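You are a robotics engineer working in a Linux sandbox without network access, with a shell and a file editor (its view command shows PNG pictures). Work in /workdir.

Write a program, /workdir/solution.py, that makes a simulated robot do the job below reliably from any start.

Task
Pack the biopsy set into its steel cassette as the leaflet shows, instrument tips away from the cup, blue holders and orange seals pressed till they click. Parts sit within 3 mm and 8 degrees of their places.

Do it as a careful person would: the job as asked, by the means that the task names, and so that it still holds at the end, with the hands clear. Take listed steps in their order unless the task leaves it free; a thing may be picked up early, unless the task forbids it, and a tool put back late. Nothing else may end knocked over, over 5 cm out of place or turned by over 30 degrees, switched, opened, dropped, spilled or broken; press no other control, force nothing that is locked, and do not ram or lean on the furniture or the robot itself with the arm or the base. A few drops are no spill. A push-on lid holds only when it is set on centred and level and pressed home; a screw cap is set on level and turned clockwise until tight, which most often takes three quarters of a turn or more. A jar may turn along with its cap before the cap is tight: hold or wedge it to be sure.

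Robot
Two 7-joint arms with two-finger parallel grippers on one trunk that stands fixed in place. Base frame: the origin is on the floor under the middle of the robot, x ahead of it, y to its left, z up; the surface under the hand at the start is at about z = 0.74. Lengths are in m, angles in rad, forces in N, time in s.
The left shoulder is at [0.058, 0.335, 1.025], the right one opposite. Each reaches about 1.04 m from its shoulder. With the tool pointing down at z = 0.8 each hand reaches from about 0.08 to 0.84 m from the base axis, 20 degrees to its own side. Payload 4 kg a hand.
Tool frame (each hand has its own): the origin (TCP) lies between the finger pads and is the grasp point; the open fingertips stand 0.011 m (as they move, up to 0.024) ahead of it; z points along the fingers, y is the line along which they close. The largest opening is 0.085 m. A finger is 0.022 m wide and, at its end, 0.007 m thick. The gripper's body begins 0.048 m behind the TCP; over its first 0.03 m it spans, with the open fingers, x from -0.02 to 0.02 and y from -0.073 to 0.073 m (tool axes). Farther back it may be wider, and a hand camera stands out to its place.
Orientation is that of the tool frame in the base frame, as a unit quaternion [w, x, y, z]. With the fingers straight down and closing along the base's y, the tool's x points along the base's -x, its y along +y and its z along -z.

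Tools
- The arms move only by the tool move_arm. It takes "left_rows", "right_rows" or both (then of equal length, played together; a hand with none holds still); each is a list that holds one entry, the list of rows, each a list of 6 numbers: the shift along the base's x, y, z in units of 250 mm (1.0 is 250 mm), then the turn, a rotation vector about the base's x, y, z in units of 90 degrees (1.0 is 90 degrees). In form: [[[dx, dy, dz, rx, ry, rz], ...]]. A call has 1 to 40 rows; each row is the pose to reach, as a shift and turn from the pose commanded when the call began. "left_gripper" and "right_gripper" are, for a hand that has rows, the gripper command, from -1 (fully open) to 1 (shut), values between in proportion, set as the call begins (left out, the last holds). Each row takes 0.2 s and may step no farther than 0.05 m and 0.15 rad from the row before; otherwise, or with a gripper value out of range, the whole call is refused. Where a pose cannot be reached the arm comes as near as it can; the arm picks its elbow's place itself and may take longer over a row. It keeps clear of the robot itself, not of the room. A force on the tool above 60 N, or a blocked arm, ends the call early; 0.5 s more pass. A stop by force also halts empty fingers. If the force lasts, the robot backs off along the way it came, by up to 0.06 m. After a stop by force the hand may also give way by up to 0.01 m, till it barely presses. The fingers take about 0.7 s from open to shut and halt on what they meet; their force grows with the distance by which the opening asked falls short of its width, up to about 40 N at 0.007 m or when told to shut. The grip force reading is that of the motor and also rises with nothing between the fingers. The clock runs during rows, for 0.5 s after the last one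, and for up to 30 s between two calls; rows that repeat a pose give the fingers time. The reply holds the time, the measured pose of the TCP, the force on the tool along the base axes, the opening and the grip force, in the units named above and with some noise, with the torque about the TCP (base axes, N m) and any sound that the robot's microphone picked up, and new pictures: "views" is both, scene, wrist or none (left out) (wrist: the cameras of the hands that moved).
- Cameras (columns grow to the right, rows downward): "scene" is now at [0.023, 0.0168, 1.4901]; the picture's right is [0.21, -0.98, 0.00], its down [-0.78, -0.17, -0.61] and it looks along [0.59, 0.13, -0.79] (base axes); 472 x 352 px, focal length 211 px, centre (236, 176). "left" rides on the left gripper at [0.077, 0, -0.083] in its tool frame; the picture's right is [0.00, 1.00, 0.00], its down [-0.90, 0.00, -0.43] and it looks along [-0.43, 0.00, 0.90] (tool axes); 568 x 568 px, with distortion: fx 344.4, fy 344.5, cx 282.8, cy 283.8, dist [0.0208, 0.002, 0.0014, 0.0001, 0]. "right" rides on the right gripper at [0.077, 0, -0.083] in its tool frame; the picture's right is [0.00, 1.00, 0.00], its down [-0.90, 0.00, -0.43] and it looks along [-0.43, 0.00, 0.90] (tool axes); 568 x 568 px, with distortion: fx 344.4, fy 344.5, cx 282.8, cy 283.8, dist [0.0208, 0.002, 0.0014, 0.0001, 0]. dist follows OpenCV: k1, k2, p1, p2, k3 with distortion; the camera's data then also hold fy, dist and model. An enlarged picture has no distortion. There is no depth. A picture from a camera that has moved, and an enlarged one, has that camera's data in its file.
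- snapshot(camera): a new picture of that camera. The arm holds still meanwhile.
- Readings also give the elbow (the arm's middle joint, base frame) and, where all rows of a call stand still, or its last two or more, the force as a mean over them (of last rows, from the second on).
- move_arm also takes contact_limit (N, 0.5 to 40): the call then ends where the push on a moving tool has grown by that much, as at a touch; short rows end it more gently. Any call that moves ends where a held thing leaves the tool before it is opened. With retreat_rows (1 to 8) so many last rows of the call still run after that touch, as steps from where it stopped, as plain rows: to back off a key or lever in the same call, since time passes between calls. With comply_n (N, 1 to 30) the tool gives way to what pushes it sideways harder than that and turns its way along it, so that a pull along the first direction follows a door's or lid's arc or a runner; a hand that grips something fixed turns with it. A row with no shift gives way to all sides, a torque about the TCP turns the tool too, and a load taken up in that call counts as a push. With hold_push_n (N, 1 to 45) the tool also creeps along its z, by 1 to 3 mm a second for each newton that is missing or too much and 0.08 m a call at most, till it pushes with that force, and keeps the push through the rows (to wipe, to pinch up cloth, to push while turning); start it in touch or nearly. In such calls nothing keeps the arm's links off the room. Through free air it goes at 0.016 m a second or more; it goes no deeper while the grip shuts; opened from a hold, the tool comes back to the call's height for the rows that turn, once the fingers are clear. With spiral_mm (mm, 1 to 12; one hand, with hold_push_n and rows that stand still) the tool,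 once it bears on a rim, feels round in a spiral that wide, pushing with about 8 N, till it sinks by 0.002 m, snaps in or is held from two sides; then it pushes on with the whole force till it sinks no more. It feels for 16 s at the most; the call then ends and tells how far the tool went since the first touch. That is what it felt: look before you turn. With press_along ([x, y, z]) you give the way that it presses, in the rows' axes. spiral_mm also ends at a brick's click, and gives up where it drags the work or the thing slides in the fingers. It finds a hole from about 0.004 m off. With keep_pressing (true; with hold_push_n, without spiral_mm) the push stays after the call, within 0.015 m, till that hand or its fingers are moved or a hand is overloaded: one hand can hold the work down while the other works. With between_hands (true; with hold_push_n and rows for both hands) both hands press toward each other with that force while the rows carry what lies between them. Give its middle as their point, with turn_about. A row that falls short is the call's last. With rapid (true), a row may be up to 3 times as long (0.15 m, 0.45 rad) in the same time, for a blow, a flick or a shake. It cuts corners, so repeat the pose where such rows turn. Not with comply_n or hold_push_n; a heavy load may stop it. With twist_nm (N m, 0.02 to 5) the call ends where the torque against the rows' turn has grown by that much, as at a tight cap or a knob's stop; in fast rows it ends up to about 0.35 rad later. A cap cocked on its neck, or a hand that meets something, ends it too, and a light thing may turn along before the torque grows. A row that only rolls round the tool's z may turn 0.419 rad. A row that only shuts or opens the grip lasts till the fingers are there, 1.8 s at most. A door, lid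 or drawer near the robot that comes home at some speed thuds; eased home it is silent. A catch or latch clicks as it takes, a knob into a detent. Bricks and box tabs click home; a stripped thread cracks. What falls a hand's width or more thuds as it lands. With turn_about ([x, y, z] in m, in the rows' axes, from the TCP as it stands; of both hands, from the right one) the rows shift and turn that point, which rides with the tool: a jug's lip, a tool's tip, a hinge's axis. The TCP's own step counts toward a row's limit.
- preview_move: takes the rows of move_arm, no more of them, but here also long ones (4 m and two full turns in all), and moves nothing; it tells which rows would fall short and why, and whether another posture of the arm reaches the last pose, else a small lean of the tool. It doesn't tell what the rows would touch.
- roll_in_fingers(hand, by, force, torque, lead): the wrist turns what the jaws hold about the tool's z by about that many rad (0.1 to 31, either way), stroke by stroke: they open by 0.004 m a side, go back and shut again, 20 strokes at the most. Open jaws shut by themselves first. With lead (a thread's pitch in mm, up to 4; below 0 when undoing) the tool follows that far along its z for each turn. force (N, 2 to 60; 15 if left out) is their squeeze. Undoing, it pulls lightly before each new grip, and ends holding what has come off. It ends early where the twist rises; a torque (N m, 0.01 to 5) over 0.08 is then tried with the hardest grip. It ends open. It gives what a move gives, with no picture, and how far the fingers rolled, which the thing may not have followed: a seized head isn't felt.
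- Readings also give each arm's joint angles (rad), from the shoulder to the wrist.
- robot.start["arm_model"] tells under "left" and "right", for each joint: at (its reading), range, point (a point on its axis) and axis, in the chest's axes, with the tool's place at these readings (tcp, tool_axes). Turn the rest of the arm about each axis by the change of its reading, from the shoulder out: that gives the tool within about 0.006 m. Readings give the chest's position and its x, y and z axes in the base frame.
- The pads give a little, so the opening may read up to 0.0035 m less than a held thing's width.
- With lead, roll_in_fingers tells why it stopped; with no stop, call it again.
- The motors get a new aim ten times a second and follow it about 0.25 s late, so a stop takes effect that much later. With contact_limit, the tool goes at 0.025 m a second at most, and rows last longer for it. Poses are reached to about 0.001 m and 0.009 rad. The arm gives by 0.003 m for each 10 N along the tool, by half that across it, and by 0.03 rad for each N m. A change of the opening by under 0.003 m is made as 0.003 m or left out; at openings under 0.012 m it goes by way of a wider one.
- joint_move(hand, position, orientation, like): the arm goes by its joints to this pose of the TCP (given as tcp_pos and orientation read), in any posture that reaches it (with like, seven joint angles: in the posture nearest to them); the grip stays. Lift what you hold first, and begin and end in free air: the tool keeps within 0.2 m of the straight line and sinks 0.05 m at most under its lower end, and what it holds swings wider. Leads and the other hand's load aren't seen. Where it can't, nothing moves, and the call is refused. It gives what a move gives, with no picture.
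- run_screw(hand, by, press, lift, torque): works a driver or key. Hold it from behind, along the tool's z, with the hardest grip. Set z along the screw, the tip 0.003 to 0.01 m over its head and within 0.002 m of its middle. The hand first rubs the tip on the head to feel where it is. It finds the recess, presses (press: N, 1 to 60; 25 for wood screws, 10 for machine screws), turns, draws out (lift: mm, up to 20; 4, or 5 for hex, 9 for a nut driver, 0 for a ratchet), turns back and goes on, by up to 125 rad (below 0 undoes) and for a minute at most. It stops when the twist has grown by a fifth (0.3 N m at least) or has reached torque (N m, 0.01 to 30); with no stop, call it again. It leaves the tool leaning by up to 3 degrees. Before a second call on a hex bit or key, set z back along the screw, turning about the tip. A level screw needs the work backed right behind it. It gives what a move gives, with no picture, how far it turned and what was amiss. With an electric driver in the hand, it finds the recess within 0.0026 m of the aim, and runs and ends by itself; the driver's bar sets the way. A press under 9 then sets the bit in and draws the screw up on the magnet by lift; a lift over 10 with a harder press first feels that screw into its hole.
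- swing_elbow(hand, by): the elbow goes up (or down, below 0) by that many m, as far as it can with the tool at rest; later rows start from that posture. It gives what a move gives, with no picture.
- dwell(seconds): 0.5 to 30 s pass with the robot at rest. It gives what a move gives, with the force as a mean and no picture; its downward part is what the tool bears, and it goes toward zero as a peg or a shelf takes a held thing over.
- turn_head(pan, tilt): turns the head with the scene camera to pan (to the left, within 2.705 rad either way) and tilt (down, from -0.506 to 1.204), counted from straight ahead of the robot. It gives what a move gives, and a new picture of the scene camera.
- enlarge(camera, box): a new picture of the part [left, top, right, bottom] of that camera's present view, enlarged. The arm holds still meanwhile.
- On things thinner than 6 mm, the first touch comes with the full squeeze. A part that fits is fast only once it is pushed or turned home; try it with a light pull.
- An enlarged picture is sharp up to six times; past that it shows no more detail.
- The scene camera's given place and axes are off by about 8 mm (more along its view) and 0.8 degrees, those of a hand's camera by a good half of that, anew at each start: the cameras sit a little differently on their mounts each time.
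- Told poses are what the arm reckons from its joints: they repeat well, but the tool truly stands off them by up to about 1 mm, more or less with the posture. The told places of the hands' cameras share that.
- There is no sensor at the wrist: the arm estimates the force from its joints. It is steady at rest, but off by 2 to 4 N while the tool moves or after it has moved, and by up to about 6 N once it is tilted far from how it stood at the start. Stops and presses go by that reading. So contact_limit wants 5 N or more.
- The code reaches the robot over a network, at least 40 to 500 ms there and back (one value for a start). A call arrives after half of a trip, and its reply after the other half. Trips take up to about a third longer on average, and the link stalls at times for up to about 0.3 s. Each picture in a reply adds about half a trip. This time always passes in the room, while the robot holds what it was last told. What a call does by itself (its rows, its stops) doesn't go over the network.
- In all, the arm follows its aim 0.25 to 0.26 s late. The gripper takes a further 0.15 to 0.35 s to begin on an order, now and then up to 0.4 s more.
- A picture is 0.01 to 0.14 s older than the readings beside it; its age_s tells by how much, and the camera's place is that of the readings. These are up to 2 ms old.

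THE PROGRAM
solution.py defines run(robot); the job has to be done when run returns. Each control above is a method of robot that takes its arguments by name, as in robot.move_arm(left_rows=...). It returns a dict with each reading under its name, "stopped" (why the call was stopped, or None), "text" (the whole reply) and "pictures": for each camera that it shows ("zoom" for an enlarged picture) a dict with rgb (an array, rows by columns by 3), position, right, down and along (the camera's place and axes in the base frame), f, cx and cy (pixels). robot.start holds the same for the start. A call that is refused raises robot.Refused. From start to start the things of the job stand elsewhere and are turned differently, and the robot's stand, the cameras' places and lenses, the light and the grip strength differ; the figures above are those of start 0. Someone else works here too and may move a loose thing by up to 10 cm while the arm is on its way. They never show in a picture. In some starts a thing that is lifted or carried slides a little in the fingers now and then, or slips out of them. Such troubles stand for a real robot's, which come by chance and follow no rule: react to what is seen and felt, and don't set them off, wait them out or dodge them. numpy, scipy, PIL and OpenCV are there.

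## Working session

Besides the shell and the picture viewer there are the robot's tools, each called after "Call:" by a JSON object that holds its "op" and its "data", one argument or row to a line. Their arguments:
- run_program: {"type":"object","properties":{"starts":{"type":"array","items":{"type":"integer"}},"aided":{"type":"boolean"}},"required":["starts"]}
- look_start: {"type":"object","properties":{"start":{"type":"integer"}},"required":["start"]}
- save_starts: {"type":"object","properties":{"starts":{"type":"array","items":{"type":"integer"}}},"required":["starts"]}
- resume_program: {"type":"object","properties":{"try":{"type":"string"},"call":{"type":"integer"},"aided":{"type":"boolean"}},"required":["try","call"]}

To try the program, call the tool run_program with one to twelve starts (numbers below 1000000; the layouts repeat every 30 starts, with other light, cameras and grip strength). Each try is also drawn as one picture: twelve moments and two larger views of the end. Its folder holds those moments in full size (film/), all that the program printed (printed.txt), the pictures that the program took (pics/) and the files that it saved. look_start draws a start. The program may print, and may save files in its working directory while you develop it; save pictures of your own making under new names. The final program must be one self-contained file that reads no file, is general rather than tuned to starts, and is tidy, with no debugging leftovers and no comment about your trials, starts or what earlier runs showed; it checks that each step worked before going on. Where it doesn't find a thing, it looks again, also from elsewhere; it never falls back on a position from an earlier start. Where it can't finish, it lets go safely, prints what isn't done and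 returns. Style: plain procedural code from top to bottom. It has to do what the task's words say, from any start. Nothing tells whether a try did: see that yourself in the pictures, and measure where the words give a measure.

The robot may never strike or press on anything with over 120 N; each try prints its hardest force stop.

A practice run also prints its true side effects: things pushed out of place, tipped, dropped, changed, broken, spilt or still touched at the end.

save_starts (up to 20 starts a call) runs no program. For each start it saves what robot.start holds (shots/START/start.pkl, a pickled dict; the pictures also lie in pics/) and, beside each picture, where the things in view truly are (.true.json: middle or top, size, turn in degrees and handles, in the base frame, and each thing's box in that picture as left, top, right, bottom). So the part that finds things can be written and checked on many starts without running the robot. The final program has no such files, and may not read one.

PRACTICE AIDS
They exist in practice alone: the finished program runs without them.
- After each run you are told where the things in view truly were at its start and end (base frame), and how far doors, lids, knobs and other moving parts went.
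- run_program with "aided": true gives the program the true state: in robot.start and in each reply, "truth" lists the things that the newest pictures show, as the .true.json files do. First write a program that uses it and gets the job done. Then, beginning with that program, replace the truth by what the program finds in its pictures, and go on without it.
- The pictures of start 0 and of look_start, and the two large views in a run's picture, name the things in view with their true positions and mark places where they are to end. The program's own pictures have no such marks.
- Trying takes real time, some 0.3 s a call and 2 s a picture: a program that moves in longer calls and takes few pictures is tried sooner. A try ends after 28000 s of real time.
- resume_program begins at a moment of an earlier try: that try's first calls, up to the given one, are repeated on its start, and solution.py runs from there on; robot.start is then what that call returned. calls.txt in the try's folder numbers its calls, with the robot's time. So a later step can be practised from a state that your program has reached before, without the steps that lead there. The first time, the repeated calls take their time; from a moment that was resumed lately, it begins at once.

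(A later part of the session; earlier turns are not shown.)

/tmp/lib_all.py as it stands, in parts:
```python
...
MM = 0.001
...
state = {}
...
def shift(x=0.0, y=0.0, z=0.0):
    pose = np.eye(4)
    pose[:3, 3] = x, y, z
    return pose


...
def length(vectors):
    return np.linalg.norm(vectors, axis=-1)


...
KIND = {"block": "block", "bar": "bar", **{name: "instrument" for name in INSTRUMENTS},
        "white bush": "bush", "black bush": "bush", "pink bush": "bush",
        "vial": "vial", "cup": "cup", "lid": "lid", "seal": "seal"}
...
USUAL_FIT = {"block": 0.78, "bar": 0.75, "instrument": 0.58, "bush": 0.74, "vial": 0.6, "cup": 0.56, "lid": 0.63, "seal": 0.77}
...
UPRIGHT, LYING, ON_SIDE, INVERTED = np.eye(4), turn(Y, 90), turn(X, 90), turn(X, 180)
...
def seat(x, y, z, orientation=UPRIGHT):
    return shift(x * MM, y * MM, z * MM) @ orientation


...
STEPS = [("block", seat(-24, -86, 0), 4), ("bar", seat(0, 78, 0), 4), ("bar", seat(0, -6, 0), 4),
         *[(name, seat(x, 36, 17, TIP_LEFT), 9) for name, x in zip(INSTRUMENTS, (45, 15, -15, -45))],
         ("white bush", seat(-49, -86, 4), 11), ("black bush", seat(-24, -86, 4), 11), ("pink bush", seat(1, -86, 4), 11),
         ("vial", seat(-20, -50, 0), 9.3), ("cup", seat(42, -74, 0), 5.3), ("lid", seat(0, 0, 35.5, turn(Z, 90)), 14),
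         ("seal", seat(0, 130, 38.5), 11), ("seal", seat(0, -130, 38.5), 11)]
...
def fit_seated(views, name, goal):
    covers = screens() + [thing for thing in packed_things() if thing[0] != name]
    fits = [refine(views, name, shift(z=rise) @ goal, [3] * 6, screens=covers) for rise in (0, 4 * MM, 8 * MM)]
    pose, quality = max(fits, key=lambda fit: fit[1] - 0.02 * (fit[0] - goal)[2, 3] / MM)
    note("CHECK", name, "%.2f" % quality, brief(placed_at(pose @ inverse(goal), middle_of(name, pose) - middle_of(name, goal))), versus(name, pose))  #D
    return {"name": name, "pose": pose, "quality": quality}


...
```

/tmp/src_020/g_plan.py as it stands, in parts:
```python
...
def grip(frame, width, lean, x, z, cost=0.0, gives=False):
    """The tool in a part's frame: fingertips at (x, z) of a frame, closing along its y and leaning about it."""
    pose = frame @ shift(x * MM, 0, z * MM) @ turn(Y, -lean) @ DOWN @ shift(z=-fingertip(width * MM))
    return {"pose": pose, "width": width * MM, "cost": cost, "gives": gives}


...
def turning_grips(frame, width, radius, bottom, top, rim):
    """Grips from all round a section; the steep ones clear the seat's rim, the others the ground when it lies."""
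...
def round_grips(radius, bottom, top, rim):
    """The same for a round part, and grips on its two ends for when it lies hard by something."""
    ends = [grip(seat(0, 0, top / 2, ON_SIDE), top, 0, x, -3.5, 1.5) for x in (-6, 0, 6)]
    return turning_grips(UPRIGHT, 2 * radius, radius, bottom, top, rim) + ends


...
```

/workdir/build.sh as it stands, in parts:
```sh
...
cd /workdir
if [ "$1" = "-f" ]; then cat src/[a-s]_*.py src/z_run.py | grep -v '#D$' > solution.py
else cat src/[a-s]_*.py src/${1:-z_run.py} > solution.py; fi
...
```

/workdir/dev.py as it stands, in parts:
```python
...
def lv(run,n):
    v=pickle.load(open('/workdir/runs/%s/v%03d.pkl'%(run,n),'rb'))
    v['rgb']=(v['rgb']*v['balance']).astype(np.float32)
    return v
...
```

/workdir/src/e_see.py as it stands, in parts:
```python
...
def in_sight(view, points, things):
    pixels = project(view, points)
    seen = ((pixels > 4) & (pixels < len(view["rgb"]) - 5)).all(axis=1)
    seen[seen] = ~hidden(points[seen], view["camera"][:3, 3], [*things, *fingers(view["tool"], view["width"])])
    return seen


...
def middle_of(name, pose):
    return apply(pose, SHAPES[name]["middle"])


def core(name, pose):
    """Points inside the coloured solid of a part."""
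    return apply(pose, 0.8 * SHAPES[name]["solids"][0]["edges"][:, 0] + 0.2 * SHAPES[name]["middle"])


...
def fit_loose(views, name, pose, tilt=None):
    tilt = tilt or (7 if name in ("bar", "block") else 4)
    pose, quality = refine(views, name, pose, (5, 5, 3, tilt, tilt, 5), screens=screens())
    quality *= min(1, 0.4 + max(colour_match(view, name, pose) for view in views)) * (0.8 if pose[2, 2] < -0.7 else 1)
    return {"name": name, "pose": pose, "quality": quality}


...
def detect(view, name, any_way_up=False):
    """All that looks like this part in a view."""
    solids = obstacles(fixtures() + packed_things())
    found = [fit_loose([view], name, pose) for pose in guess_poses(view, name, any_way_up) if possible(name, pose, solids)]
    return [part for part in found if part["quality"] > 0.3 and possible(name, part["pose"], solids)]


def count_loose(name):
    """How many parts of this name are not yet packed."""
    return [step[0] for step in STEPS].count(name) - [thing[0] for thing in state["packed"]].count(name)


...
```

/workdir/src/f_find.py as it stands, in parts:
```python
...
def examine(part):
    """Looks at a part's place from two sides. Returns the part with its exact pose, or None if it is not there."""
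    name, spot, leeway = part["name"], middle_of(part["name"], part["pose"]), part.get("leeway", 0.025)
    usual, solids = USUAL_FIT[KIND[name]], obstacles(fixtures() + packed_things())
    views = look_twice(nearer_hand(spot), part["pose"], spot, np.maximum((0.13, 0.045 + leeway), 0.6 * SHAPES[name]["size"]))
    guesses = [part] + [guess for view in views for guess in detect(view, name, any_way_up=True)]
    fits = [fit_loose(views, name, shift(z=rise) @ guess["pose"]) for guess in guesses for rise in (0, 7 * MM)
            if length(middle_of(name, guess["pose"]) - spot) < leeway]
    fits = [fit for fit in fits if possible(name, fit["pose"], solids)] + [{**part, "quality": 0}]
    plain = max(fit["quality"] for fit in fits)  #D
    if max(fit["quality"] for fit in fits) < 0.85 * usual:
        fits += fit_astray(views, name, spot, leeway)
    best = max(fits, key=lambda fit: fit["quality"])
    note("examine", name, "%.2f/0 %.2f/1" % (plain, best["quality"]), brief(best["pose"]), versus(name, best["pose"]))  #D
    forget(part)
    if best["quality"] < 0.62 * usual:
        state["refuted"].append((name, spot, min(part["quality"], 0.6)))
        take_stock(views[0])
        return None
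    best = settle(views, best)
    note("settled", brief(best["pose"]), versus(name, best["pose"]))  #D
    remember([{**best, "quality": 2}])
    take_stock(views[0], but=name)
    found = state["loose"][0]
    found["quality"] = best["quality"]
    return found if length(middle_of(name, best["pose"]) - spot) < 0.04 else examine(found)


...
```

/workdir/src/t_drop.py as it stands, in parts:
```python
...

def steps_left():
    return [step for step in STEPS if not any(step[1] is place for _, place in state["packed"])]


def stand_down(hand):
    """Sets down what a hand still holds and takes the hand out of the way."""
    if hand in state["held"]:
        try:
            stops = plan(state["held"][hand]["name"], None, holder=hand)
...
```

```bash
cd /workdir && ls; cat lg.sh; ls -d */021* 2>/dev/null | head; cat inj.py | head -40
```

```text
__pycache__
ast1.py
build.sh
cal1.py
cal2.py
cal3.py
cal4.py
cal5.py
cas6.pkl
chk1.py
det1.py
dev.py
e.py
ev.sh
fit1.py
fix10.py
ih.py
inj.py
leaf1.py
leaf2.py
leaf3.py
lg.sh
lib0.py
m.png
m1.png
m2.png
mc.py
meas1.py
meas2.py
meas3.py
meas4.py
meas5.py
mont.py
mv.py
off.py
pics
plan1.py
plan2.py
plan3.py
qd.py
rank.py
runs
rv.py
sc1.py
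set1.py
shots
slide1.py
sm.py
solution.py
src
start0
tab.py
tab2.py
vm.py
vv.py
wb.py
wr.py
#!/bin/bash
# lg.sh run [from-pattern] : compact log
f=/workdir/runs/$1/log.txt
sed -e 's/, /,/g' -e 's/  */ /g' $f | sed -n "/${2:-.}/,\$p" | cut -c1-${3:-260}
runs/021_start65
runs/021_start66
runs/021_start67
runs/021_start68
runs/021_start69
runs/021_start90
runs/021_start91
runs/021_start93
import sys,re,glob,collections
H=collections.defaultdict(list)
for d in sorted(glob.glob('runs/%s*'%sys.argv[1])):
    print('==',d[5:]); cur=None; steps=[]
    for l in open(d+'/log.txt'):
        l=re.sub(r' +',' ',l.strip()).replace(', ',','); t,cpu,*r=l.split(' ',2); r=r[0] if r else ''
        if r.startswith('STEP'): cur={'n':r[5:],'t':t,'ev':[]}; steps.append(cur)
        if cur is None: continue
        if r.startswith('photo'): ph=r.split()[1]
        if r.startswith('INJECT'): cur['ev'].append(' '.join(r.split()[1:3]) if 'drop' in r else 'slide')
        if r.startswith('HOPS'):
            H[cur['n'].split()[-1]].append(r.split()[1]+('s' if 'slide' in cur['ev'] else ''))
        if r.startswith('TROUBLE') and 'slipped' not in r: cur['ev'].append(r[9+len(cur['n']):].replace('it ','').replace('the ','')[:16])
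        if r.startswith('FAILED'): cur['ev'].append('FAILED')
        if r.startswith('examine') and cur['ev']:
            q=re.findall(r'(\d\.\d\d)/',r); m=re.search(r'est-true (\[.*?\]) yaw \S+ tilt (\d+) \(est (\d+)',r)
            e='%.0fmm,%s/%s'%(sum(x*x for x in eval(m.group(1)))**.5,m.group(2),m.group(3)) if m else '?'
            cur['ev'].append('[%s:%s %s]'%(ph,max(q)[1:],e))
    for s in steps:
        if s['ev']:
            ev=[]
            for e in s['ev']:
                if len(ev)<11 or e=='FAILED': ev.append(e)
            print(' ',s['t'].split('.')[0],s['n'],'|',' '.join(ev))
print({k:' '.join(v) for k,v in H.items()})
```

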